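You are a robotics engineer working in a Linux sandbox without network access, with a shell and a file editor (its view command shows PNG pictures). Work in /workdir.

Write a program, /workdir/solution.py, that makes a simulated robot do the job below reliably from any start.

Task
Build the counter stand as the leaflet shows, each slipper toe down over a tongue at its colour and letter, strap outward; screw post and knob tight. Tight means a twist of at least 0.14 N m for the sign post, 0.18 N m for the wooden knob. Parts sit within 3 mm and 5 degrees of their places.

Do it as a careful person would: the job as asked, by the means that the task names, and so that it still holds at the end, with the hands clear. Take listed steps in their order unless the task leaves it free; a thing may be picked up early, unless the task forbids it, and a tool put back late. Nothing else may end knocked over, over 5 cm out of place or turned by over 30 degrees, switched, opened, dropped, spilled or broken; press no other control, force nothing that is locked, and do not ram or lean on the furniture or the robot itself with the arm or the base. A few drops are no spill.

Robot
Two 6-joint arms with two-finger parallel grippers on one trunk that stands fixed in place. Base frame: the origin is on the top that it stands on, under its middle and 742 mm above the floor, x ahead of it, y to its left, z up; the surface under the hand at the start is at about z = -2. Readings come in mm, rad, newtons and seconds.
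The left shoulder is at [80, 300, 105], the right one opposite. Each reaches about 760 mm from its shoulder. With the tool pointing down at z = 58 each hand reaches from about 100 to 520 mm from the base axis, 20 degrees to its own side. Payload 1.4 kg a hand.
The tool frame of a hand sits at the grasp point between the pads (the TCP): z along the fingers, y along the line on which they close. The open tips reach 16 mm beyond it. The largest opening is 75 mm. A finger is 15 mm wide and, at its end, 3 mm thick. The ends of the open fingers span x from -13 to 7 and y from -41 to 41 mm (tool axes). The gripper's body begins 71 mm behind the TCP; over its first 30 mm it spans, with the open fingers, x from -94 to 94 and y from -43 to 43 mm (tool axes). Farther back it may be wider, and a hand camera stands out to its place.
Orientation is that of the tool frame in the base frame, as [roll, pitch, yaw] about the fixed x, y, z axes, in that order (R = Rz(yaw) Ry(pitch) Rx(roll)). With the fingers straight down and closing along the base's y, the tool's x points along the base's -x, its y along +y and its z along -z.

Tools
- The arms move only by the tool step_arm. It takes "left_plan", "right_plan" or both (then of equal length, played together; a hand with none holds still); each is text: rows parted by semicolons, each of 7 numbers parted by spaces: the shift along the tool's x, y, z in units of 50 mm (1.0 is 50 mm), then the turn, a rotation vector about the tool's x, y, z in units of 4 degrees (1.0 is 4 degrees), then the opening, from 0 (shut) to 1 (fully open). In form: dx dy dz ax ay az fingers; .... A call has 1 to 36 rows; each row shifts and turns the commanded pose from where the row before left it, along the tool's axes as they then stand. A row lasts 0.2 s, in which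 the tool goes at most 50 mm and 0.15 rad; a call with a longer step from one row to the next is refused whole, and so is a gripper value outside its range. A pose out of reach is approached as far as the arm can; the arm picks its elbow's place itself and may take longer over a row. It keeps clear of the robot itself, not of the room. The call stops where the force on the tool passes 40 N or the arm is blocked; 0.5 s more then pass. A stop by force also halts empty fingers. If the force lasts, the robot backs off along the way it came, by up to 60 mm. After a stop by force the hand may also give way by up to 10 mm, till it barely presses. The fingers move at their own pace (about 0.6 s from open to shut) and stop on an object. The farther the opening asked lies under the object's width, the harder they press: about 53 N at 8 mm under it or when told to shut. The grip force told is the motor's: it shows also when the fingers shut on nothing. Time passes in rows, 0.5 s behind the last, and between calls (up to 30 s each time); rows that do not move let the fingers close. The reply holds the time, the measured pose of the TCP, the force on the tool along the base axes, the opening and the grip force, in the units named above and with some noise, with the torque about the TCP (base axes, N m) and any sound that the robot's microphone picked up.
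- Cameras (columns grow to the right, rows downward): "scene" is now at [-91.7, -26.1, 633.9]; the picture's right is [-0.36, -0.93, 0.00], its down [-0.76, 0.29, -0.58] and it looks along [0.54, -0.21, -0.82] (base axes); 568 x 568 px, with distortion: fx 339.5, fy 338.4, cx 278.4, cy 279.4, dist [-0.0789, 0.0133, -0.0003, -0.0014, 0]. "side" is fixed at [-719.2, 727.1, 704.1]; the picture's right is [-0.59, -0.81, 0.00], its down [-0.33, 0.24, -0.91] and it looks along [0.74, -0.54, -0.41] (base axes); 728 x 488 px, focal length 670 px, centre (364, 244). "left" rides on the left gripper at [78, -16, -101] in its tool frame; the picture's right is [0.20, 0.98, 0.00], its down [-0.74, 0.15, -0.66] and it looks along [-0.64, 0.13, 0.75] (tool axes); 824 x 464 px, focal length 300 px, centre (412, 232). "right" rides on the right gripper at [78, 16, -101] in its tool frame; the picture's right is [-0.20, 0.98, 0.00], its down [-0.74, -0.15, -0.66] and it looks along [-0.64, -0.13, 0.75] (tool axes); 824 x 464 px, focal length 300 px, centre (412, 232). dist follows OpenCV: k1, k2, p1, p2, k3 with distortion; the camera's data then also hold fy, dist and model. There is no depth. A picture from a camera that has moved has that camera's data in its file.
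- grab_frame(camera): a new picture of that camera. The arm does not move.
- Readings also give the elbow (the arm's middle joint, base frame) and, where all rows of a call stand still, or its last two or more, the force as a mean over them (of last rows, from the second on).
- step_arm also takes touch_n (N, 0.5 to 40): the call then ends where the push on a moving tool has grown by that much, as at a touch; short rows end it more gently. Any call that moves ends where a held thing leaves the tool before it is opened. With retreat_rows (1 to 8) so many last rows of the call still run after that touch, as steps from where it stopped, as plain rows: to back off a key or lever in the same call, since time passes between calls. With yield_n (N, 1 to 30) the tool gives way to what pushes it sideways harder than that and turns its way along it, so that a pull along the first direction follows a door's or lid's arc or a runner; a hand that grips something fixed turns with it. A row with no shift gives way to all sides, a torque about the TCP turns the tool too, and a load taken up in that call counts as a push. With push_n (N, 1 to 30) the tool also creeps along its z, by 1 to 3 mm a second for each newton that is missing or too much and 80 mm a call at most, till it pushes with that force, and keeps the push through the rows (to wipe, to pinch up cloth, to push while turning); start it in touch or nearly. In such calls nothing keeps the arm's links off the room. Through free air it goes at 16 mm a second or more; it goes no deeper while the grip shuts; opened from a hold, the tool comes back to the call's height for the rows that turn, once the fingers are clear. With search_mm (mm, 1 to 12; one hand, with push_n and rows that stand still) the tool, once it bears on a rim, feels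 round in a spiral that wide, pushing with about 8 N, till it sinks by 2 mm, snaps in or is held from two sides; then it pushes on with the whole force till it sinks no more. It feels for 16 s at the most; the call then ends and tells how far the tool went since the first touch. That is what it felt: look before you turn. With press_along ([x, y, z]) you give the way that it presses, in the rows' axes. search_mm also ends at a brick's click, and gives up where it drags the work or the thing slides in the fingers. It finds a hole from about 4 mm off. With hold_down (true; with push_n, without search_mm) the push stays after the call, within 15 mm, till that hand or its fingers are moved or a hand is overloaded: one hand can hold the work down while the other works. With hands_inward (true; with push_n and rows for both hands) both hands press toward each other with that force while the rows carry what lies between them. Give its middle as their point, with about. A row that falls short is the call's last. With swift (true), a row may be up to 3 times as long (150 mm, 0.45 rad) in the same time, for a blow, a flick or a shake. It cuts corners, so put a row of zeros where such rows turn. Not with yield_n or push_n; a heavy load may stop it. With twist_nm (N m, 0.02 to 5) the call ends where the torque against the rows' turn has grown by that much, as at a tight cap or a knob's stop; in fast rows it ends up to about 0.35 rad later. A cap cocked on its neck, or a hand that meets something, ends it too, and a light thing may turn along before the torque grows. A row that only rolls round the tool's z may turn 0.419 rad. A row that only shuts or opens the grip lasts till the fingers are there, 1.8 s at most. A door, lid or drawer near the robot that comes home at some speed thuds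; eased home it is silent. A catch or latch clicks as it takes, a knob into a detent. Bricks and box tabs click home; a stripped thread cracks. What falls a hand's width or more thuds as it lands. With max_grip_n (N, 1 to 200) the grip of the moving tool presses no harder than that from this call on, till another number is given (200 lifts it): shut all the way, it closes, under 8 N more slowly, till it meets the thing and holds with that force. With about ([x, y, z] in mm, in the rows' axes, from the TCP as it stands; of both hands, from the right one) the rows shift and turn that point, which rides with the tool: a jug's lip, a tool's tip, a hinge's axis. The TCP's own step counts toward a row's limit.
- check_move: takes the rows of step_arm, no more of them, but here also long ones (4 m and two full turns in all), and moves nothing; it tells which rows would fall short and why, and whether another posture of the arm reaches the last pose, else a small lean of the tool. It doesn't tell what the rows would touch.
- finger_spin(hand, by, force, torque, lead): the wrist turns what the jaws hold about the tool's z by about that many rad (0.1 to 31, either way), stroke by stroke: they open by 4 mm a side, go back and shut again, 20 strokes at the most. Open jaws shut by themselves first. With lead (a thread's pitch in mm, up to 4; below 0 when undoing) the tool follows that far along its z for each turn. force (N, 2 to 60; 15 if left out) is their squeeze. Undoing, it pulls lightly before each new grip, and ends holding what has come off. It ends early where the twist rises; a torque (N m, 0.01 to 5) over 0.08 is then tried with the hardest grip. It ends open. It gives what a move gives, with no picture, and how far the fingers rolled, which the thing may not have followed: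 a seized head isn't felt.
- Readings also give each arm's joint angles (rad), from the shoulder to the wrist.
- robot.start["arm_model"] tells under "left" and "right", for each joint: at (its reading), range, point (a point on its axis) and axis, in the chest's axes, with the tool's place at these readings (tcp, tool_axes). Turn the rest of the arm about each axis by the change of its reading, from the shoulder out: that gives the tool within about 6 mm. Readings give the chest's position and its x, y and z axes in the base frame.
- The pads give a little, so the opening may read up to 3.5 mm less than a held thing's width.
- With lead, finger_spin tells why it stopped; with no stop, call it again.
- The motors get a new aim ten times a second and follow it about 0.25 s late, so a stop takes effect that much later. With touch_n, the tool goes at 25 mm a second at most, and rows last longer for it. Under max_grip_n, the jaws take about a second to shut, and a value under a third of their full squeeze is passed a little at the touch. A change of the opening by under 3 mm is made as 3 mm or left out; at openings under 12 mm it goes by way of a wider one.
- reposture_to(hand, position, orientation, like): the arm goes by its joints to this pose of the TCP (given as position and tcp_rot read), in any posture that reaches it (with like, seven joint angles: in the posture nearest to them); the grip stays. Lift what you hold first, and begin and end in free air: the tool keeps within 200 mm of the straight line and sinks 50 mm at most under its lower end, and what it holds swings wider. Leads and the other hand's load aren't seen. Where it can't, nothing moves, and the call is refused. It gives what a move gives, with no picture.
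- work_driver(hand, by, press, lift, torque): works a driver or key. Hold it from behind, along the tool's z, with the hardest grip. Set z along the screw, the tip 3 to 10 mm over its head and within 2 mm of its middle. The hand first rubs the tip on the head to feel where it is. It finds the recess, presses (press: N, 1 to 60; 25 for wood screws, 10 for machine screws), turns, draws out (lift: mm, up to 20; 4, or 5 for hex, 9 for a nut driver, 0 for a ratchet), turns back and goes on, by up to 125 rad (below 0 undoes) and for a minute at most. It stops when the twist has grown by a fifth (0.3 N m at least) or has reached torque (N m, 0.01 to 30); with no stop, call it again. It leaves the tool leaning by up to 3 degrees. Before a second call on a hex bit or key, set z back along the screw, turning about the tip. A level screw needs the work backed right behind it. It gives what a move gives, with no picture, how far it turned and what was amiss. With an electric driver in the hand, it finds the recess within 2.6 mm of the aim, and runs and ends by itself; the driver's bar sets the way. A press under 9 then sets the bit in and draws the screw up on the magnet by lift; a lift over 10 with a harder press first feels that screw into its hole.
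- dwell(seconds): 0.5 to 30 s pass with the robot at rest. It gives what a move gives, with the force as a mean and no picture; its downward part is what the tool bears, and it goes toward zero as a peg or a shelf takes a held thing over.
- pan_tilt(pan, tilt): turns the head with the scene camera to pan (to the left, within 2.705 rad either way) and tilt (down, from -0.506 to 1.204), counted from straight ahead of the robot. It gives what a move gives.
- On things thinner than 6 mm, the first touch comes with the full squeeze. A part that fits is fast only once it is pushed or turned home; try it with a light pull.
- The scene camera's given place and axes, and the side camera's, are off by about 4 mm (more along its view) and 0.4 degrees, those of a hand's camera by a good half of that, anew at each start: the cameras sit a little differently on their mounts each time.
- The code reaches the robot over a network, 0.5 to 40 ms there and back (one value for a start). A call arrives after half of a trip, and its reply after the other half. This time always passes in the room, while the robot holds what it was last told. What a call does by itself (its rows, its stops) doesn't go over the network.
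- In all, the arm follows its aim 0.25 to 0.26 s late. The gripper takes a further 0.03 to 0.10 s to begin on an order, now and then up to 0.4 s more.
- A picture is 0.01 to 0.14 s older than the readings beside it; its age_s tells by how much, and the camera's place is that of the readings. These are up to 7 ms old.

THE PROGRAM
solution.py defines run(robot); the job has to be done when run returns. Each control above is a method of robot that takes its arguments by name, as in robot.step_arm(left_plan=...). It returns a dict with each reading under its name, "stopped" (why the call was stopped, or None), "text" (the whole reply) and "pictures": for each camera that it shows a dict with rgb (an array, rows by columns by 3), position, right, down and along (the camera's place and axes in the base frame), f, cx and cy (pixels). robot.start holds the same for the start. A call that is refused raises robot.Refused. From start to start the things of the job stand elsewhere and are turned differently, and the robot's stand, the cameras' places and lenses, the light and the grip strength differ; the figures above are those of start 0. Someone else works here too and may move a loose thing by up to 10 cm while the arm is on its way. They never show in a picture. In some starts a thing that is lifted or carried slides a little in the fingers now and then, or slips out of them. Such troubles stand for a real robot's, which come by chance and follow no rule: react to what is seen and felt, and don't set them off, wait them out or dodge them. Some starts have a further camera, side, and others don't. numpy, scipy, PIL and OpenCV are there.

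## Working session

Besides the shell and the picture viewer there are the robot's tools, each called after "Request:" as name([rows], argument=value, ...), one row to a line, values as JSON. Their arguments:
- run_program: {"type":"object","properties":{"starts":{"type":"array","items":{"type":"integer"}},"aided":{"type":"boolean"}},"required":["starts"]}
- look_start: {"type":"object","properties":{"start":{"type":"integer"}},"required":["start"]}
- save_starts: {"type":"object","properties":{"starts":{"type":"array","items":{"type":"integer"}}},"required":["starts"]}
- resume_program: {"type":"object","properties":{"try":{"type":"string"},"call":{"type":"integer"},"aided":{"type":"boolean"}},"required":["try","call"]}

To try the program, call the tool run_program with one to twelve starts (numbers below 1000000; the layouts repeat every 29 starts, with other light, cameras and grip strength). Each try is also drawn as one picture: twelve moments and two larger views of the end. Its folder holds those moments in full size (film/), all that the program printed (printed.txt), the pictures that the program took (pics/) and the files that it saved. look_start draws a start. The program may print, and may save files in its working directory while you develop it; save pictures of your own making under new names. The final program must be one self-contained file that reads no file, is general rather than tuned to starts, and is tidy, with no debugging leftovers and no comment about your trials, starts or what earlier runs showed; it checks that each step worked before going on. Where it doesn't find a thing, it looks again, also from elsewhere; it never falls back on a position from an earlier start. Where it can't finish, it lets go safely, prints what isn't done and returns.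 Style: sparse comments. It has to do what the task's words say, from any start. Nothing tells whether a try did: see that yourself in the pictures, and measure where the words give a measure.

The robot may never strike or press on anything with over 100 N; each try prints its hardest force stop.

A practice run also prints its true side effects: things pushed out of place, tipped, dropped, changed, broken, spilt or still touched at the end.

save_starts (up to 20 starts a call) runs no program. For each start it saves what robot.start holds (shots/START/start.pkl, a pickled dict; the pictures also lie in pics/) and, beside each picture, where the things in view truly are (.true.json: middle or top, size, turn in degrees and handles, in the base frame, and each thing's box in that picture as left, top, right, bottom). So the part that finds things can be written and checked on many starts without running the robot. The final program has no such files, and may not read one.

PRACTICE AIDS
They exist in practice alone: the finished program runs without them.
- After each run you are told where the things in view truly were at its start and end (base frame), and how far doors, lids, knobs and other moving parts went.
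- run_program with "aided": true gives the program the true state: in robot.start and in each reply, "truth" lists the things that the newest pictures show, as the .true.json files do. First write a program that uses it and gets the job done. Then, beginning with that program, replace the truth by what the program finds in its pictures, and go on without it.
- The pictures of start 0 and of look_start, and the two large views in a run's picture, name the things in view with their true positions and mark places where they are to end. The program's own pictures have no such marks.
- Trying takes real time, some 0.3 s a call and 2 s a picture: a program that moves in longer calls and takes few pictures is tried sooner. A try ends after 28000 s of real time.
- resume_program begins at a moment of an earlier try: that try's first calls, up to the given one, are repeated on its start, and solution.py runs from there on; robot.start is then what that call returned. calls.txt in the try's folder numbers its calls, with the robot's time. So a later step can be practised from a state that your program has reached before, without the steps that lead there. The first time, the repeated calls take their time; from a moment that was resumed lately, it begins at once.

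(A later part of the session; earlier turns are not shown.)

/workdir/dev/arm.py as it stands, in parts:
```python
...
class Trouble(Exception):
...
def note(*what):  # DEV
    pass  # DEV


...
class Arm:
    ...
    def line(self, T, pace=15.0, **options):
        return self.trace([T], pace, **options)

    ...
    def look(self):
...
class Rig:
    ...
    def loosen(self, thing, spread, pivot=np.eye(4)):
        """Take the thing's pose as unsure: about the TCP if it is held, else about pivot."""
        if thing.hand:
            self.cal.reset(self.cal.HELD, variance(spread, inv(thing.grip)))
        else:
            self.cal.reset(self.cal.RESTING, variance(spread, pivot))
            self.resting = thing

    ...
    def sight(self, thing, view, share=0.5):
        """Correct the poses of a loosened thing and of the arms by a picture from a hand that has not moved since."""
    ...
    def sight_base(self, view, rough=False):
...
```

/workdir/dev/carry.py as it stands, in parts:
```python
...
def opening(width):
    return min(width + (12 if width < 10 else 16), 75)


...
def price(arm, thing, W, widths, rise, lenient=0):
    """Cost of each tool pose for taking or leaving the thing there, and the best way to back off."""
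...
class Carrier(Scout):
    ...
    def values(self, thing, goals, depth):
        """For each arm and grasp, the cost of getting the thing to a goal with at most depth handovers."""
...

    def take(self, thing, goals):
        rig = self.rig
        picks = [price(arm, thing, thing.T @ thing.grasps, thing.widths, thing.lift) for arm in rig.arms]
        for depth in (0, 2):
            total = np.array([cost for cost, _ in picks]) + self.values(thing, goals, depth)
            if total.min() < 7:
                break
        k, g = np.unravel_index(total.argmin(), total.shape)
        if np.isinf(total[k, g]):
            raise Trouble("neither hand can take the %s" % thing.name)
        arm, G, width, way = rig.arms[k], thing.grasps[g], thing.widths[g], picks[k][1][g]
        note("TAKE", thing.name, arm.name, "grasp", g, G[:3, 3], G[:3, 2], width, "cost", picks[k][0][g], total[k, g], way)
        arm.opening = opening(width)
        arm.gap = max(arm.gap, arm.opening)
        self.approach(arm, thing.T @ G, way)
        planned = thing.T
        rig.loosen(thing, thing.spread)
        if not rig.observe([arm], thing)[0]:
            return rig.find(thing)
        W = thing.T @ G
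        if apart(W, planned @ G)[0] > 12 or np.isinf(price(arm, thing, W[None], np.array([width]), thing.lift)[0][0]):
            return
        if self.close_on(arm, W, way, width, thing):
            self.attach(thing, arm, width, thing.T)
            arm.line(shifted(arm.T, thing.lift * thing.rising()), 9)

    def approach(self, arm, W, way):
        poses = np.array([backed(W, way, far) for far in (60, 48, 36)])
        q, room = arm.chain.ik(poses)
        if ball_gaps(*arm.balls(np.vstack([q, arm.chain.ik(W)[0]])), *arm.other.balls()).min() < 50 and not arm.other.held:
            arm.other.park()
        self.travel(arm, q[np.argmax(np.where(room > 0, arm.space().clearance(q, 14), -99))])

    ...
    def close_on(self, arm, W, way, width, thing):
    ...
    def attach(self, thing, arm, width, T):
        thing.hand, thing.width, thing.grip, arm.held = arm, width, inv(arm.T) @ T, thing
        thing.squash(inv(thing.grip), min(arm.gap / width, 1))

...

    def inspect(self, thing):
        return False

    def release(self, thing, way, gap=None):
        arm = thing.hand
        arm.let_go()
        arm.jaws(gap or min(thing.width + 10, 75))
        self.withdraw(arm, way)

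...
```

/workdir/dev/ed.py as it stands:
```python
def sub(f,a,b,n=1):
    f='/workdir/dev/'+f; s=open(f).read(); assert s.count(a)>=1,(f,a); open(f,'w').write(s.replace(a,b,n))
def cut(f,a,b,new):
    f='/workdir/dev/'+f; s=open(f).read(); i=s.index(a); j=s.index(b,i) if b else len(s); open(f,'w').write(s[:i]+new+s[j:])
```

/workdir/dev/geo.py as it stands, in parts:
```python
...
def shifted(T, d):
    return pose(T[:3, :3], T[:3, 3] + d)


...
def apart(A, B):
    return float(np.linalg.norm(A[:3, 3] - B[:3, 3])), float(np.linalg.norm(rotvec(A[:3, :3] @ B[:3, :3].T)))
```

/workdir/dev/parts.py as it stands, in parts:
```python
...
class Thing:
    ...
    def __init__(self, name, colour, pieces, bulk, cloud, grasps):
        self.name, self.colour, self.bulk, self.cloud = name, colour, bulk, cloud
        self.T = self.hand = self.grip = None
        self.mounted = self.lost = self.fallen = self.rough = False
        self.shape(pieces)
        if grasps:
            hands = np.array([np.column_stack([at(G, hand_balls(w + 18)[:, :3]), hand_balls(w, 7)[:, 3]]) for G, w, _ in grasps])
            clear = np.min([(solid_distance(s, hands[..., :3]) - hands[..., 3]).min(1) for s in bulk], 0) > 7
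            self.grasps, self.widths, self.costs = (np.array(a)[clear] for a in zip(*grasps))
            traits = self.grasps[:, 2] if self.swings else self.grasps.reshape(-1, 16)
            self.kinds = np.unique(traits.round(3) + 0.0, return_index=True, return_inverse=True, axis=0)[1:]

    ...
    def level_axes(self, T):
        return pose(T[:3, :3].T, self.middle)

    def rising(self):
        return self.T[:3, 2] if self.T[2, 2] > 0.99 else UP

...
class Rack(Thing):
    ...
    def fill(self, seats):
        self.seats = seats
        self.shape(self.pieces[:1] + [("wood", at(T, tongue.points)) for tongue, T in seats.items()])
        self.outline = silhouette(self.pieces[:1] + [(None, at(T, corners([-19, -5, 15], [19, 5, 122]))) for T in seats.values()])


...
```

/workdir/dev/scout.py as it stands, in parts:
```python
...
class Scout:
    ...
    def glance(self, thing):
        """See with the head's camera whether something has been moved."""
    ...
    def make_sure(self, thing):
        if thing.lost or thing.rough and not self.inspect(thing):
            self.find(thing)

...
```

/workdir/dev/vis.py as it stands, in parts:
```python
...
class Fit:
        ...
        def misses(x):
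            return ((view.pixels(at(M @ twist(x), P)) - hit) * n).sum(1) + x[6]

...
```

```bash
cd /workdir/dev; cat job.py; cat devtools.py t10.py tlib.py; cat lib.py; cat lg.sh mkcp.py
```

```text
# The leaflet's steps.

class Job(Carrier):
    def stand(self, k=0, r=0.0, z=0.0, turn=0.0):
        return self.rig.cal.base() @ pose(rz((60 * k + turn) * DEG), polar(60 * k * DEG) * r + z * UP)

    def hover(self, thing, goals, lo, hi, target=None):
        """Hold the thing over one of the goals with both cameras on it; lo and hi bound the part of it that matters."""
        for _ in range(3):
            goal, way = self.bring(thing, goals)
            arm = thing.hand
            low = goal.T @ inv(thing.grip)
            q = arm.chain.ik(np.array([shifted(low, goal.rise * UP), low, backed(low, way, 50)]))[0]
            self.travel(arm, q[0])
            self.watch(arm, at(thing.place, corners(lo, hi)), [thing.name, target and target.name], q)
            self.check_held(thing, beside=target)
            if self.place_costs(arm, thing, inv(thing.grip)[None], np.array([thing.width]), [goal], 2)[0][0, 0] < 20:
                return goal, way
        raise Trouble("the %s keeps shifting in the fingers" % thing.name)

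    def move(self, thing, poses, pace):
        thing.hand.trace([T @ inv(thing.grip) for T in poses], pace)

    def mount(self, thing, T, spread, pivot=None):
        """Measure where a part has come to rest on the stand."""
        thing.T, thing.mounted = T, True
        self.rig.loosen(thing, spread, pivot)
        if not self.rig.observe(self.rig.arms, thing)[0] and not self.inspect(thing):
            thing.mounted, thing.lost = False, True
            raise Trouble("the %s did not stay in its place" % thing.name)
        note("MOUNTED", thing.name, untwist(inv(T) @ thing.T) * [1, 1, 1, 57, 57, 57])

    def set_tongue(self, tongue, k):
        goals = [self.goal(self.stand(k, SLOT_R, -17, turn), 38) for turn in (90, -90)]
        goal, way = self.hover(tongue, goals, [-18, 0, -18], [18, 0, 50])
        arm = tongue.hand
        for attempt in range(10):
            mouth = shifted(goal.T, 17 * UP)
            self.move(tongue, [shifted(mouth, 9 * UP)], 5)
            arm.learn()
            self.check_held(tongue, STEADY)
            self.slot_in(tongue, shifted(goal.T, 17 * UP), attempt)
            note("slot", attempt, offset(tongue, mouth))
            if offset(tongue, mouth)[2] < -6:
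                self.move(tongue, [shifted(mouth, -22 * UP)], 3)
                if offset(tongue, mouth)[2] < -13:
                    break
        else:
            raise Trouble("the %s does not go into its slot" % tongue.name)
        self.release(tongue, way)
        self.mount(tongue, shifted(goal.T, -5 * UP), [0.3, 0.3, 3, 2, 1, 0.7], pose(p=[0, 0, 11]))
        self.rig.free_slots.remove(k)

    def slot_in(self, tongue, mouth, attempt):
        """Drag one corner across the slot till it drops in, slide it to the slot's end and set the tongue upright."""
        arm, options = tongue.hand, []
        space = arm.space(hand_balls(arm.gap))
        for size in (1, 0.6, 0.25):
            for u, v in ((1, 1), (-1, -1), (1, -1), (-1, 1)):
                corner = pose(p=[18 * u, 0, 0])
                way = [mouth @ pose(p=[x * u, y * v, z]) @ corner @ pose(ry(tilt * u * size * DEG) @ rx(-lean * v * size * DEG)) @ inv(corner)
                       for x, y, z, tilt, lean in ((-6, -5, 4, 9, 6), (-6, -4, -5, 9, 6), (-6, 4, -6, 9, 6), (2, -1, -7, 9, 0),
                                                   (3, 0, -7, 0, 0), (0, 0, -12, 0, 0))]
                q, room = arm.chain.ik(np.array(way) @ inv(tongue.grip))
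                if room.min() > -0.01 and space.clearance(q, 10).min() > 4:
                    options.append(way)
            if options:
                break
        way = options[attempt % len(options)] if options else [shifted(mouth, z * UP) for z in (4, 0, -6, -12)]
        for part, pace in ((way[:2], 3), (way[2:3], 1.1), (way[3:], 2.2)):
            self.move(tongue, part, pace)

    def hang_slipper(self, slipper, k):
        rig = self.rig
        tongue = min((t for t in rig.things.values() if isinstance(t, Tongue)), key=lambda t: apart(t.T, self.stand(k, SLOT_R))[0])
        upright = pose(axes([1, 0, 0], -UP))
        goals = [self.goal(self.stand(k, 62, 82 + early) @ upright, 114 - early, cost)
                 for early, cost in ((0, 0), (15, 1.5), (30, 3), (45, 4.5))]
        rig.loosen(tongue, [0.2, 0.2, 0.3, 1.5, 0.5, 0.3], pose(p=[0, 0, 11]))
        goal, way = self.hover(slipper, goals, [-25, 20, 10], [25, 125, 25], tongue)
        arm = slipper.hand

        def over(height, gap, lean=0.0):
            tip = at(inv(self.stand(k)), at(tongue.T, [0, 0, 122])) - [SLOT_R, 0, 100]
            toe = self.stand(k, SLOT_R, height) @ pose(ry(lean * DEG), tip * np.clip(height / 70, 0, 1))
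            return toe @ upright @ pose(p=-at(slipper.strain, [0, 82, gap]))

        for _ in range(5):
            self.move(slipper, [over(110, 25)], 4)
            arm.learn()
            self.check_held(slipper, STEADY, tongue)
            self.move(slipper, [over(103, 25), over(91, 25), over(83, 19), over(58, 19.5)], 2.5)
            miss = offset(slipper, over(58, 19.5))
            note("threading", miss, arm.force)
            self.check_held(slipper, STEADY, tongue)
            miss = at(inv(over(58, 19.5)), at(slipper.place, [0, 57, 20])) - [0, 57, 20]
            note("threaded", miss)
            if miss[1] > -8 and abs(miss[2]) < 7:
                break
            arm.line(shifted(arm.T, (50 + miss[1]) * UP), 5)
        else:
            raise Trouble("the %s does not go over its tongue" % slipper.name)
        height = 114 - goal.rise
        self.move(slipper, [over((58 + height) / 2, 20, 1), over(height + 1, 20, 2)], 4)
        note("lowered", offset(slipper, over(0, 20)), arm.force)
        self.release(slipper, way)
        self.mount(slipper, over(0, 20, 2), [2, 2, 2, 4, 3, 4], pose(p=[0, 65, 15]))

    def seat(self, thing, goal, top, target=None):
        """Set the hole in the thing's underside over the pin that ends top above the goal."""
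        arm = thing.hand
        for _ in range(8):
            self.move(thing, [shifted(goal.T, (top + 7) * UP)], 4)
            arm.learn()
            self.check_held(thing, STEADY, target)
            tip = shifted(goal.T, top * UP)
            arm.settle(shifted(tip, 2.5 * UP) @ inv(thing.grip), 0.8, thing.grip[:3, 3], 3)
            lead = np.zeros(3)
            for _ in range(5):
                self.move(thing, [tip @ pose(p=lead - 6 * UP)], 1.3)
                miss = offset(thing, tip)
                note("seat", miss, lead, arm.force)
                if miss[2] < -2.5:
                    self.check_held(thing, STEADY, target)
                    note("seated?", offset(thing, shifted(goal.T, top * UP)))
                    if offset(thing, shifted(goal.T, top * UP))[2] < -2.5:
                        return
                    break
                lead = -unit(miss * [1, 1, 0] + 1e-6) * 2
        raise Trouble("the %s does not go onto its pin" % thing.name)

    def arc(self, arm, thing, A, G, gap):
        """The widest range of turns about the upright axis of A through which the arm can carry the grasp G."""
        angles = np.arange(-360, 361, 6) * DEG
        turns = np.tile(np.eye(4), (len(angles), 1, 1))
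        turns[:, :3, :3] = spin(2, angles)
        q, room = arm.chain.ik(A @ turns @ G)
        ok = room > 0.07
        if ok.any():
            ok[ok] = arm.space(hand_balls(gap, 9), [thing.name], True).clearance(q[ok], 14) > 12
        runs, count = ndimage.label(ok)
        span = angles[runs == 1 + np.argmax(np.bincount(runs)[1:])] if count else [0.0]
        return span[-1], span[0]

    def swing(self, arm, A, G, to, pace=0.135, **options):
        """Carry the grasp round the axis of A to that angle; tells why it stopped, and the angle reached."""
        def angle():
            return arm.turned + wrap(heading((inv(A) @ arm.T @ inv(G))[:3, 0]) - arm.turned)

        start = angle()
        stop = arm.through([A @ pose(rz(start + (to - start) * s)) @ G for s in eased(abs(to - start), pace)], **options)
        arm.turned = (start + to) / 2
        arm.turned = angle()
        return stop, arm.turned

    def make_room(self, arm, A, G, hi, lo):
        q = arm.chain.ik(np.array([A @ pose(rz(a)) @ G for a in np.linspace(hi, lo, 12)]))[0]
        if ball_gaps(*arm.balls(q), *arm.other.balls()).min() < 30:
            arm.other.park()

    def start_thread(self, thing, top, target=None):
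        """Set the thing on the threaded pin that ends at the height top and turn it till it holds."""
        goals = [self.goal(self.stand(z=top - 6, turn=a), 26, twist=70 * DEG) for a in range(0, 360, 15)]
        goal, way = self.hover(thing, goals, [-13, -13, -20 if target is None else -110], [13, 13, 60 if target is None else 28], target)
        arm = thing.hand
        for _ in range(4):
            self.seat(thing, goal, 6, target)
            G = inv(thing.grip)
            hi, lo = self.arc(arm, thing, goal.T, G, thing.width + 12)
            lo = -max((-lo) % (2 * np.pi) if (-lo) % (2 * np.pi) < hi - lo + 0.5 else 0, 60 * DEG)
            self.make_room(arm, goal.T, G, 0, lo)
            arm.turned = 0
            self.swing(arm, shifted(goal.T, -3 * UP), G, lo, 0.1)
            before = offset(thing, goal.T)[2]
            arm.line(shifted(arm.T, 8 * UP), 2)
            rose = offset(thing, goal.T)[2] - before
            note("thread", lo / DEG, before, rose, arm.force)
            if rose < 2.5:
                arm.anchor()
                self.release(thing, way, opening(thing.width))
                thing.T, thing.mounted = self.stand(z=top - 7), True
                return
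            self.swing(arm, goal.T, G, 0, 0.1)
        raise Trouble("the thread of the %s does not catch" % thing.name)

    def screw_tight(self, thing, home, height, torque):
        rig, width, A = self.rig, thing.widths[0], self.stand(z=home + 2)
        grasps = [G for G, _, _ in fan([0, 0, height], [0, 1, 0], -UP, thing.swings, width)]
        options = [(arm, G, *self.arc(arm, thing, A, G, width + 18)) for arm in rig.arms for G in grasps]
        arm, G, hi, lo = max(options, key=lambda o: o[2] - o[3])
        note("SCREW", arm.name, G[:3, 2], hi / DEG, lo / DEG)
        if hi - lo < 25 * DEG:
            raise Trouble("no room to turn the %s" % thing.name)
        self.make_room(arm, A, G, hi, lo)
        arm.opening, arm.turned = width + 18, (hi + lo) / 2
        self.approach(arm, A @ pose(rz(arm.turned)) @ G, 0)
        rig.loosen(thing, [0.2, 0.2, 2, 0.1, 0.1, 0.1])
        rig.observe([arm], thing)
        arm.line(A @ pose(rz(arm.turned)) @ G, 10)
        start, total, stops = at(inv(self.stand()), thing.T[:3, 3])[2], 0.0, 0
        while stops < 2:
            if total > 12 * 2 * np.pi:
                raise Trouble("the %s does not get tight" % thing.name)
            A = self.stand(z=max(home, start - total * 1.25 / (2 * np.pi)))
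            self.swing(arm, A, G, hi)
            arm.learn()
            arm.jaws(0, max_grip_n=200)
            stop, reached = self.swing(arm, A, G, lo, twist_nm=torque)
            total += max(hi - reached, 0.3)
            stops = stops + 1 if stop and (not stops or hi - reached < 30 * DEG) else 0
            note("stroke", total / 2 / np.pi, stop, (hi - reached) / DEG, arm.gap, arm.torque, arm.force)
            arm.jaws(width + 18)
        thing.T = self.stand(z=home)
        self.swing(arm, A, G, (hi + lo) / 2)
        self.withdraw(arm, 0)
        self.mount(thing, thing.T, [0.2, 0.2, 2, 0.1, 0.1, 0.1])

    def set_sign(self, sign, post):
        goals = [self.goal(self.stand(z=192, turn=a), 76, 0 if a % 180 == 0 else 1.5) for a in range(0, 360, 30)]
        self.rig.loosen(post, [0.1] * 3 + [0.03] * 3)
        goal, way = self.hover(sign, goals, [-40, -10, -110], [40, 10, 50], post)
        self.seat(sign, goal, 59, post)
        for _ in range(4):
            self.move(sign, [shifted(goal.T, -2 * UP)], 4)
            note("sign down", offset(sign, goal.T), sign.hand.force)
            if offset(sign, goal.T)[2] < 3:
                break
        self.release(sign, way)
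        self.mount(sign, shifted(goal.T, -2 * UP), [0.5, 0.5, 3, 0.5, 0.5, 4])

    def align_sign(self, sign):
        rig = self.rig
        for _ in range(8):
            off = wrap(2 * heading((inv(self.stand()) @ sign.T)[:3, 0])) / 2
            note("sign off", off / DEG)
            if abs(off) < 1.5 * DEG:
                return
            for share in (1, 0.5, 0.25):
                stages = [sign.T @ pose(rz(-off * share * s)) for s in (0, 0.5, 1)]
                prices = [[price(arm, sign, T @ sign.grasps, sign.widths, 0) for T in stages] for arm in rig.arms]
                total = np.array([sum(cost for cost, _ in p) for p in prices]) + sign.costs + np.where(sign.widths > 30, np.inf, 0)
                if np.isfinite(total.min()):
                    break
            else:
                break
            k, g = np.unravel_index(total.argmin(), total.shape)
            arm, G = rig.arms[k], sign.grasps[g]
            arm.opening = opening(20)
            self.approach(arm, sign.T @ G, prices[k][0][1][g])
            rig.observe([arm], sign)
            A = sign.T
            if self.close_on(arm, A @ G, prices[k][0][1][g], 20, sign):
                arm.turned = 0
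                sign.T = A @ pose(rz(self.swing(arm, A, G, -off * share, 0.06)[1]))
                arm.jaws(opening(20))
                self.withdraw(arm, prices[k][2][1][g])
            self.mount(sign, sign.T, [0.5, 0.5, 1, 0.5, 0.5, 4])
        raise Trouble("the sign is not square to its place")

# ---- development only ----
import pickle, os, time, traceback
_LOG = open('log.txt', 'w'); _RIG = []
def _f(x):
    if isinstance(x, np.ndarray): return '[' + ' '.join(('%.1f' if np.abs(x).max() > 1.01 else '%.2f') % v for v in x.ravel()) + ']'
    if isinstance(x, (float, np.floating)): return '%.2f' % x
    return str(x)
def note(*a):
    _LOG.write('%6.1f ' % (_RIG[0].reply['time_s'] if _RIG else 0) + ' '.join(map(_f, a)) + '\n'); _LOG.flush()
class _Count:
    def __init__(s, r): s._r = r; s.n = 0; s.truth = r.start.get('truth'); s.start = r.start; s.Refused = r.Refused
    def __getattr__(s, k):
        f = getattr(s._r, k)
        def g(**a):
            s.n += 1
            r = f(**a)
            if r.get('truth'): s.truth = r['truth']
            for key in r:
                if key not in s.start and not any(w in key for w in ('mean force', 'joints allow', 'taken', 'truth', 'in reach')): note('   reply:', key, r[key])
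            return r
        return g
_init = Rig.__init__
def _init2(self, robot, pics=None):
    robot = _Count(robot)
    if pics: robot.start = dict(robot.start, pictures={k: dict(p, rgb=np.full(p['rgb'], 99, np.uint8)) for k, p in pics.items()})
    _init(self, robot); _RIG[:] = [self]; os.makedirs('views', exist_ok=True); self.tag = ''
Rig.__init__ = _init2
def _record(self, view, pic, arm):
    n = view.n = self.robot.n
    p = dict(pic); p['rgb'] = cv2.imencode('.jpg', p['rgb'], [cv2.IMWRITE_JPEG_QUALITY, 98, cv2.IMWRITE_JPEG_SAMPLING_FACTOR, cv2.IMWRITE_JPEG_SAMPLING_FACTOR_444])[1]
    pickle.dump(dict(pic=p, T=view.T, cam=arm.name if arm else 'scene', base=self.cal.base(), tag=self.tag, truth=self.robot.truth, cast=arm.cast if arm else None,
        arms={a.name: dict(T=a.T, q=a.q, mount=a.mount(), gap=a.gap) for a in self.arms},
        things={k: dict(T=t.T, grip=t.grip, hand=t.hand.name if t.hand else None, foot=getattr(t, 'foot', None)) for k, t in self.things.items()}), open('views/%04d.pkl' % n, 'wb'))
    note('  pic', n, arm.name if arm else 'scene', self.tag)
Rig.record = _record
def tget(n): return [t for t in _RIG[0].robot.truth if n in t['name']]
def tpose(t): return pose(rz(t['yaw'] * DEG), t['centre'])
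def safe(f):
    def g(robot):
        try: f(robot)
        except BaseException:
            t = traceback.format_exc(); note(t); print('CRASH', t[-400:])
    return g
_send = Arm.send; _SENDS = open('sends.pkl', 'wb')
def _send2(self, aims, rest=1, **o):
    a0, r0 = self.aim.copy(), self.reading.copy()
    r = _send(self, aims, rest, **o)
    pickle.dump(dict(arm=self.name, n=self.rig.robot.n, a0=a0, r0=r0, aims=np.array(aims), aim=self.aim, reading=self.reading, F=self.force, M=self.torque, o=o, stop=r, text=self.rig.reply['text'], gap=self.gap), _SENDS); _SENDS.flush()
    return r
Arm.send = _send2

def _state(o, skip): return {k: v for k, v in vars(o).items() if k not in skip}
def checkpoint(rig, label=''):
    d = dict(cal=vars(rig.cal), rig=_state(rig, ('robot', 'cal', 'arms', 'things', 'reply', 'resting', 'views')),
             arms=[dict(_state(a, ('rig', 'chain', 'motors', 'drive', 'blank', 'held')), drive=vars(a.drive)) for a in rig.arms],
             things={k: dict(_state(t, ('outline', 'hand', 'hands', 'grasps', 'widths', 'costs', 'pieces', 'points', 'bulk', 'cloud', 'kinds')), kind=type(t).__name__, seats={o.name: T for o, T in t.seats.items()}, hand=t.hand and t.hand.name) for k, t in rig.things.items()})
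    pickle.dump(d, open('cp%d.pkl' % rig.robot.n, 'wb')); note('CHECKPOINT', rig.robot.n, label)
def restore(robot):
    import base64, zlib
    d = pickle.loads(zlib.decompress(base64.b64decode(_CP))); rig = Rig(robot, d['pics']); rig.robot.n = d['n']; rig.robot.truth = rig.robot.truth or []
    vars(rig.cal).update(d['cal']); vars(rig).update(d['rig'])
    for a, s in zip(rig.arms, d['arms']): vars(a.drive).update(s.pop('drive')); vars(a).update(s); a.set_limits(); a.chain.stance = a.stance(); note('restored', a.name, (a.reading - (a.read(robot.start) or a.reading)) * 1000)
    for k, s in d['things'].items():
        kind, hand = s.pop('kind'), s.pop('hand')
        t = rig.things[k]; seats = s.pop('seats')
        vars(t).update(s)
        if kind == 'Slipper': t.wear(t.foot)
        if kind == 'Rack': t.fill({rig.things[n]: T for n, T in seats.items()})
        if hand: t.hand = rig.arms[hand == 'right']; t.hand.held = t
    return rig
def true(rig, key, near=None):
    robot = rig.robot; robot.grab_frame(camera='scene')
    for t in tget(key):
        p = at(inv(rig.B0), t['centre'])
        if np.hypot(*p[:2]) < 130: note('TRUE', t['name'], 'r', np.hypot(*p[:2]), 'ang', heading(p) / DEG % 360, 'z', p[2], 'yaw', (t['yaw'] - heading(rig.B0[:3, 0]) / DEG) % 360, 'tilt', t['tilt'])
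def run(robot):
    if '_CP' in globals(): rig = restore(robot)
    else: rig = boot(robot); look_rack(rig)
    job = Job(rig); th = rig.things
    def todo(n):
        if not th[n].mounted:
            rig.tag = n; checkpoint(rig, n)
            if 'tongue' not in n:
                robot_look(rig)
            return True
    for i, k in enumerate(sorted(range(6), key=lambda k: -job.stand(k, 82)[0, 3])):
        if todo('tongue %d' % i): job.set_tongue(th[rig.tag], k)
    for k in (4, 5, 0, 1, 2, 3):
        if todo(' '.join(PLACES[k])): job.hang_slipper(th[rig.tag], k); true(rig, th[rig.tag].key)
    if todo('post'): job.start_thread(th['post'], 12); checkpoint(rig); job.screw_tight(th['post'], 0, 174, .2); true(rig, 'post')
    if todo('sign'): job.set_sign(th['sign'], th['post']); job.align_sign(th['sign']); true(rig, 'stand sign')
    if todo('knob'):
        rig.loosen(th['sign'], [.3, .3, .3, .1, .1, 1]); job.start_thread(th['knob'], 251, th['sign']); checkpoint(rig)
    job.screw_tight(th['knob'], 240, 22, .24); true(rig, '')
def robot_look(rig):
    rig.robot.grab_frame(camera='scene')
    for t in rig.things.values():
        if hasattr(t, 'key') and not t.mounted and not t.hand and tget(t.key): rig.find(t)
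def truth_all(rig):
    T = {}
    for pan in (-.8, .8, 0):
        rig.call('pan_tilt', pan=pan, tilt=.85); rig.robot.grab_frame(camera='scene')
        for t in rig.robot.truth or []: T[t['name'], tuple(t['centre'])] = t
    return list(T.values())
import os,sys,pickle,glob,time
for _f in 'geo kin plan vis models parts see arm scout carry job'.split():
    _p=f'/workdir/dev/{_f}.py'
    if os.path.exists(_p): exec(compile(open(_p).read(),_p,'exec'))
from PIL import Image
np.set_printoptions(precision=2,suppress=True,linewidth=170)
def save(a,name='a'):
    Image.fromarray(np.clip(a,0,255).astype(np.uint8)).save(f'/workdir/v/{name}.jpg',quality=92)
def tile(ims,cols):
    h=max(i.shape[0] for i in ims);w=max(i.shape[1] for i in ims)
    M=np.zeros(((len(ims)+cols-1)//cols*h,cols*w,3),np.uint8)
    for k,i in enumerate(ims):
        if i.ndim==2: i=np.dstack([i]*3)
        M[k//cols*h:k//cols*h+i.shape[0],k%cols*w:k%cols*w+i.shape[1]]=np.clip(i,0,255)
    return M
def tget(tr,n): return [t for t in tr if n in t['name']]
def tpose(t): return pose(rz(t['yaw']*DEG),t['centre'])
def draw(v,fit=None,k=0,C=None,outline=None,T=None,S=1,img=None,col=(0,255,0)):
    im=cv2.resize(np.clip(v.rgb*np.where(v.hidden,.8,1)[...,None],0,255).astype(np.uint8),None,fx=S,fy=S,interpolation=cv2.INTER_CUBIC) if img is None else img
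    C=v.T if C is None else C
    if T is None and fit is not None: T=fit.T
    def dots(uv,c):
        for u in np.clip((uv+.5)*S-.5,-99,9999): cv2.circle(im,tuple(u.round().astype(int)),1 if S>1 else 0,c,-1)
    if outline:
        M=inv(C)@T
        for g in outline(inv(M)[:3,3]): dots(v.pixels(at(M,g[1])),col)
    if fit is not None: dots(fit.hits,(255,0,0))
    return im
def rdir(run): return sorted(glob.glob(f'/workdir/runs/{run}*'),key=len)[0]
def load(run,n=None):
    f=run if n is None else rdir(run)+f'/views/{n:04d}.pkl'
    d=pickle.load(open(f,'rb')); d['pic']['rgb']=cv2.imdecode(d['pic']['rgb'],1)
    v=View(d['pic'],d['cast']); v.T=d['T']; v.d=d; v.n=int(f[-8:-4])
    if d['cam']!='scene':
        a=d['arms'][d['cam']]
        for h in hand_hulls(1 if d['cam']=='right' else -1,a['gap']): v.hide(at(inv(a['mount']),h))
    return v
def tagged(run,tag):
    return [f for f in sorted(glob.glob(rdir(run)+'/views/*.pkl')) if tag in pickle.load(open(f,'rb'))['tag']]
def sends(run):
    f=open(rdir(run)+'/sends.pkl','rb'); S=[]
    while True:
        try: S.append(pickle.load(f))
        except EOFError: return S
def plot(series,w=400,h=260,title=''):
    im=np.full((h,w,3),255,np.uint8); X=np.concatenate([s[0] for s in series]);Y=np.concatenate([s[1] for s in series])
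    x0,x1,y0,y1=X.min(),X.max()+1e-9,Y.min(),Y.max()+1e-9
    f=lambda x,y:(int(30+(x-x0)/(x1-x0)*(w-40)),int(h-18-(y-y0)/(y1-y0)*(h-36)))
    if y0<0<y1: cv2.line(im,f(x0,0),f(x1,0),(180,180,180))
    for k,s in enumerate(series):
        for x,y in zip(*s[:2]): cv2.circle(im,f(x,y),2,[(255,0,0),(0,0,255),(0,160,0),(200,120,0),(160,0,160),(0,160,160)][k%6],-1)
    for t,p in ((title,(w//3,12)),('%.3g'%y1,(0,20)),('%.3g'%y0,(0,h-20)),('%.3g'%x0,(25,h-3)),('%.3g'%x1,(w-45,h-3))): cv2.putText(im,t,p,0,.38,(0,0,0))
    return im

_TH={}
def mk(k,s):
    if k not in _TH: _TH[k]=Rack([]) if k=='rack' else Tongue(k) if 'tongue' in k else Slipper(k,k.split()[0]) if ' ' in k else globals()[k.capitalize()]()
    t=_TH[k]
    if s.get('foot'): t.shape(t.model(t.colour,s['foot']))
    return t
def placed(v,k):
    s=v.d['things'][k]; return v.d['arms'][s['hand']]['T']@s['grip'] if s['hand'] else s['T']
def show(run,ns,names=(),cols=2,name='a',scale=1):
    ims=[]
    for n in ns:
        v=load(run,n); im=draw(v,outline=base_outline([]),T=v.d['base'])
        for k in names: im=draw(v,outline=mk(k,v.d['things'][k]).outline,T=placed(v,k),img=im)
        cv2.putText(im,'%d %s'%(n,v.d['cam']),(5,18),0,.6,(255,255,0),2); ims.append(cv2.resize(im,None,fx=scale,fy=scale,interpolation=cv2.INTER_AREA))
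    save(tile(ims,cols),name)
# sh lg.sh RUN [n]
for r in /workdir/runs/$1*; do echo $r; grep -v " pic \| base \| sight \| settle \|restored\|reply: stopped\| watch " $r/log.txt | cut -c1-170 | grep -v "^   *File\|^    " | tail -${2:-50}; done
# python3 mkcp.py RUN N  -> cp.py
import sys,pickle,glob,zlib,base64,cv2
r=min(glob.glob(f'/workdir/runs/{sys.argv[1]}*'),key=len); n=int(sys.argv[2])
d=pickle.load(open(f'{r}/cp{n}.pkl','rb')); d['n']=n; d['pics']={}
for f in sorted(glob.glob(r+'/views/*.pkl')):
    v=pickle.load(open(f,'rb'))
    if v['cam'] not in d['pics']: d['pics'][v['cam']]=dict(v['pic'],rgb=cv2.imdecode(v['pic']['rgb'],1).shape)
    if {'left','right'}<=set(d['pics']): break
open('/workdir/dev/cp.py','w').write('_CP = %r\n'%base64.b64encode(zlib.compress(pickle.dumps(d))))
```

```bash
cd /workdir/dev; cat f1.py lay.py tboot.py t13.py t14.py; ls /workdir/runs; ls /workdir/shots/3 /workdir/shots/3/pics
```

```text
from lib import *
from lay import truth
CH=[Chain('left'),Chain('right')]
for c in CH: c.lo=c.lo+.04; c.hi=c.hi-.04
far=(np.array([[0,0,5000.]]),np.array([1.]))
def feasible(c,th,T,up,solids,floor):
    W=T@th.grasps; back=W@pose(p=[0,0,-35]); hi=W.copy(); hi[:,2,3]+=up; mid=(W+hi)/2
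    q,room=c.ik(np.stack([W,back,mid,hi],1)); ok=room.min(1)>.03
    for w in np.unique(th.widths):
        i=np.flatnonzero(ok&(th.widths==w))
        if len(i): ok[i]=Space(c,hand_balls(min(w+10,75),7),solids,far,floor).clearance(q[i].reshape(-1,6),9).reshape(-1,4).min(1)>8
    return ok
for s in [*range(12),41,*range(13,29)]:
    tr=truth(s)
    if len(tr)<16: print(s,'only',len(tr)); 
    b=tget(tr,'base')[0]; fl=b['foot_top_z'][0]; B=shifted(tpose(b),[0,0,8])
    th={}
    for i,t in enumerate(tr):
        n=t['name']
        o=Tongue('t%d'%i) if 'tongue' in n else Slipper(n.split()[1]+n.split()[2][0].upper(),n.split()[1]) if 'slipper' in n else Post() if 'post' in n else Sign() if 'sign' in n else Knob() if 'knob' in n else None
        if o: o.T=shifted(tpose(t),[0,0,-t['size'][2]/2]); th[o.name]=o
    fixed=[drum(pose(),62,-20,130),drum(pose(p=[-45,0,0]),65,130,800),drum(B,125,-28,0)]
    def sol(o): return fixed+[x for p in th.values() if p is not o for x in p.solids(p.T)]
    def code(o,G,up):
        pk=[feasible(c,o,o.T,30,sol(o),fl) for c in CH]; pl=[np.any([feasible(c,o,g,up,sol(o),fl) for g in G],0) for c in CH]
        if o.name=='sign': pl=[p&(o.widths==20) for p in pl]
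        d=sum((a&b).sum() for a,b in zip(pk,pl))
        return (d,'%d'%d if d else 'NOPICK' if not np.any(pk) else 'NOPLACE' if not np.any(pl) else 'H' if (pk[0].any() and pl[1].any()) or (pk[1].any() and pl[0].any()) else 'HH',int(np.sum(pl)))
    out=[]; left=[o for o in th.values() if isinstance(o,Tongue)]
    slots=sorted(range(6),key=lambda k:-at(B,polar(k*60*DEG)*82)[0])
    for k in slots:
        if not left: break
        G=[B@pose(rz((k*60+a)*DEG),polar(k*60*DEG)*82-22*UP) for a in (90,-90)]
        o=min(left,key=lambda o:o.T[0,3]); c=code(o,G,45); out.append(c[1]); o.T=G[0]; left.remove(o)
    out.append('|')
    for k in (4,5,0,1,2,3):
        o=th.get(''.join(PLACES[k]))
        if not o: out.append('?'); continue
        G=B@pose(axes(polar(k*60*DEG),-UP),polar(k*60*DEG)*62+80.5*UP); c=code(o,[G],112); out.append(c[1]+'(%d)'%c[2]); o.T=G
    out.append('|')
    for n,z,up in (('post',8,20),('sign',190,68),('knob',246,12)):
        o=th.get(n)
        if not o: out.append('?'); continue
        G=[B@pose(rz(a*DEG),[0,0,z]) for a in range(0,360,30)]; out.append(code(o,G,up)[1])
        if n=='sign': out.append('/'+code(o,G[::6],up)[1])
        o.T=G[0]
    print(s,b['centre'][:2],' '.join(out),flush=True)
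import json,glob,os,pickle
def truth(s):
    T={}
    for f in glob.glob(f'/workdir/shots/{s}/pics/*.true.json'):
        for t in json.load(open(f))['things']:
            T[(t['name'],tuple(t['centre']))]=t
    return sorted(T.values(),key=lambda t:(t['name'],t['centre']))
if __name__=='__main__':
  for s in sorted(map(int,os.listdir('shots'))):
    d=pickle.load(open(f'shots/{s}/start.pkl','rb'))
    print('==',s,d['left_position'],d['right_position'],d['head pan, tilt'],d['chest position'],{c:(p['rgb'].shape[:2],p['f']) for c,p in d['pictures'].items()},d['pictures']['scene']['position'])
    print('   '+'; '.join(f"{t['name'].replace('small ','').replace('-foot slipper','').replace('wooden ','').replace('stand ','')} {[int(x) for x in t['centre'][:2]]} {int(t['yaw'])}" for t in truth(s)))
    print('   ',set((t['name'].split()[-1],tuple(t['size']),tuple(t['foot_top_z']),t['tilt']) for t in truth(s)) if s<4 else '')
def tframe(rig): return rig.cal.base() @ inv(rig.B0)
def tfind(self, thing):
    if thing.name.startswith('tongue'): raise Trouble('lost tongue')
    t = [t for t in self.robot.truth + (self.robot.start.get('truth') or []) if thing.key in t['name']][0]
    thing.T = shifted(tpose(t), [0, 0, -t['size'][2] / 2]); thing.T[:3, 3] += self.cal.base()[:3, 3] - self.B0[:3, 3]
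Rig.find = tfind
def boot(robot, B=None):
    rig = Rig(robot)
    rig.B0 = shifted(tpose(tget('base')[0]), [0, 0, 8])
    rig.cal.set_base(rig.B0, [8, 8, 4, .03])
    def add(o, key): o.key = key; rig.things[o.name] = o; rig.find(o); return o
    for c, f in PLACES:
        o = add(Slipper(c + ' ' + f, c), c + (' left' if f == 'L' else ' right')); o.foot = f; o.shape(o.model(c, f))
    add(Post(), 'post'); add(Sign(), 'stand sign'); add(Knob(), 'knob')
    ts = tget('tongue'); r = rig.things['rack'] = rack()
    r.T = pose(rz(ts[0]['yaw'] * DEG), np.mean([t['centre'] for t in ts], 0) - 66 * UP)
    for i in range(6):
        o = rig.things['tongue %d' % i] = Tongue('tongue %d' % i); o.T = r.T @ pose(p=[0, -100 + 40 * i, 5])
    o = tget('orange left')[0]['centre']
    rig.fixed['leaflet'] = [box(pose(p=[o[0] + 230, o[1] + 20, 150]), [130, 260, 160]), box(pose(p=[850, 0, 500]), [80, 2000, 600])]
    rig.fixed['block'] = [drum(rig.things['post'].T, 36, -14, 0)]
    for a in rig.arms: a.park()
    for a in rig.arms[::-1]:
        a.fit_mount(); a.jaws(0); a.fit_mount(); rig.calibrate(a, 5)
        if a.name == 'right': a.park()
    for o in rig.things.values(): o.T = shifted(o.T, rig.cal.base()[:3, 3] - rig.B0[:3, 3])
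    return rig
def look_rack(rig):
    r = rig.things['rack']; a = rig.arms[0]; ts = [rig.things['tongue %d' % i] for i in range(6)]
    q, C = a.viewpoints(at(r.T, corners([-20, -110, 20], [20, 110, 125])), 200, 350, 15, 55, count=30000)
    d = at(inv(r.T), C[:, :3, 3])
    a.take_best(q, np.linalg.norm(d, axis=1) + np.abs(d[:, 1]) + .1 * travel(q, a.q), 30); v = a.look()
    rig.sight_base(v); v.T = a.camera()
    f = rig.fit(r, v, r.T, variance([5, 5, 1, .1, .1, 2]), 10); note('rack', f.share, f.x); r.T = f.T
    for i, o in enumerate(ts): o.T = r.T @ pose(p=[0, -100 + 40 * i, 5])
    for o in ts:
        F = [rig.fit(o, v, o.T @ pose(rx(k * DEG), [0, k * .15, 0]), variance([.3, .4, .3, .7, .2, .3]), 4) for k in (-3, 0, 3)]
        f = max(F, key=lambda f: f.met); o.T = f.T; note(o.name, [round(f.share, 2) for f in F], untwist(inv(r.T) @ o.T) * [1, 1, 1, 57, 57, 57])
def off(o, goal): return untwist(inv(goal) @ o.place) * [1, 1, 1, 57, 57, 57]
def run(robot):
    rig = Rig(robot); sc = Scout(rig); t0 = time.process_time()
    for a in rig.arms: a.fold()
    sc.survey(); checkpoint(rig); note('cpu', time.process_time() - t0)
    for t in sc.loose(): note('FOUND', t.name, getattr(t, 'foot', ''), at(t.T, t.middle), heading(t.T[:3, 0]) / DEG)
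    note('BASE', rig.cal.x[60:64], rig.cal.x[27:29] * 1000, rig.cal.x[57:59] * 1000)
def run(robot):
    rig = restore(robot); a = rig.arms[0]; a.other.park()
    qa = np.array([-1.239, .788, .639, 1.244, .124, 1.649]); qb = np.array([-1.023, 1.009, .566, 1.19, -.405, 1.894])
    def see():
        v = a.look(); B = rig.cal.base(); f = Fit(base_outline([]), v, seek_base(v, B, 70, [0])[1], variance([15, 15, 15, 4, 4, 4]), 12); f = Fit(base_outline(), v, f.T, variance([15, 15, 15, 4, 4, 4]), 3)
        T = B @ inv(f.T) @ a.T; note('RES', f.share, a.reading * 100, a.slack * 1e3, T[:3, 3] - a.T[:3, 3], rotvec(T[:3, :3] @ a.T[:3, :3].T) * 1e3)
    for s in (0, .25, .5, .75, 1, .75, .5, .25, 0):
        q = qa + (qb - qa) * s; a.goto(q + a.error(q)); see()
        if s == 1: rig.call('dwell', seconds=3); see()
003_start0
004_start17
005_start17
005_start4
005_start6
006_start18
006_start20
007_start18
008_start18
008_start20
009_start6
010_start18
010_start6
011_start6
012_start6
013_start6
014_start18
014_start6
015_start18
016_start18
017_start18
018_start0
018_start1
018_start2
018_start3
018_start5
018_start7
018_start8
018_start9
019_start1
019_start10
019_start20
019_start23
020_start1
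020_start10
020_start20
020_start23
021_start20
/workdir/shots/3:
pics
start.pkl

/workdir/shots/3/pics:
000_left.json
000_left.png
000_left.true.json
000_right.json
000_right.png
000_right.true.json
000_scene.json
000_scene.png
000_scene.true.json
000_side.json
000_side.png
000_side.true.json
```

```bash
cd /workdir/dev; cat ed.py; cat > /tmp/e.py <<'EOF'
from ed import *
cut('carry.py','    def take(self, thing, goals):','    def approach(self','''    def pick_costs(self, thing, goals):
        """Cost of the whole way to a goal for each arm and first grasp, and the ways to approach."""
        costs, ways = zip(*(price(arm, thing, thing.T @ thing.grasps, thing.widths, thing.lift) for arm in self.rig.arms))
        for depth in (0, 2):
            total = np.array(costs) + self.values(thing, goals, depth) + thing.misses
            if total.min() < 7:
                break
        return total, np.array(ways)

    def take(self, thing, goals):
        rig, rack = self.rig, self.rig.things["rack"]
        holder = rack if thing in rack.seats else thing
        self.glance(holder)
        self.make_sure(holder)
        total, ways = self.pick_costs(thing, goals)
        k, g = np.unravel_index(total.argmin(), total.shape)
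        if np.isinf(total[k, g]):
            holder.rough = True
            raise Trouble("neither hand can take the %s" % thing.name)
        arm, G, width, way = rig.arms[k], thing.grasps[g], thing.widths[g], ways[k, g]
        note("TAKE", thing.name, arm.name, "grasp", g, G[:3, 3], G[:3, 2], width, "cost", total[k, g], way)
        arm.opening = opening(width)
        arm.gap = max(arm.gap, arm.opening)
        planned = thing.T @ G
        self.approach(arm, planned, way)
        view = arm.look()
        rig.sight_base(view)
        rig.loosen(thing, [4, 4, 1.5, 2, 2, 5] if thing.fallen else thing.spread, thing.level_axes(thing.T))
        thing.misses[k] += 0.7 * (np.abs(thing.grasps - G).max((1, 2)) < 0.4)
        if not rig.sight(thing, view, 0.7).ok:
            holder.rough = True
            return
        W = thing.T @ G
        if apart(W, planned)[0] > 12 or np.isinf(price(arm, thing, W[None], np.array([width]), thing.lift, 2)[0][0]):
            return
        if self.close_on(arm, W, way, width, thing):
            rack.fill({tongue: seat for tongue, seat in rack.seats.items() if tongue is not thing})
            self.attach(thing, arm, width, thing.T)
            arm.line(shifted(arm.T, thing.lift * thing.rising()), 9)

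''')
cut('carry.py','    def inspect(self, thing):\n        return False','    def release(self','')
sub('parts.py','''            traits = self''','''            self.misses = np.zeros((2, len(self.grasps)))
            traits = self''')
EOF
python3 /tmp/e.py 2>&1 || (cp /tmp/e.py . && python3 e.py); grep -n "inspect" carry.py
```

```text
def sub(f,a,b,n=1):
    f='/workdir/dev/'+f; s=open(f).read(); assert s.count(a)>=1,(f,a); open(f,'w').write(s.replace(a,b,n))
def cut(f,a,b,new):
    f='/workdir/dev/'+f; s=open(f).read(); i=s.index(a); j=s.index(b,i) if b else len(s); open(f,'w').write(s[:i]+new+s[j:])
Traceback (most recent call last):
  File "/tmp/e.py", line 1, in <module>
    from ed import *
ModuleNotFoundError: No module named 'ed'
```

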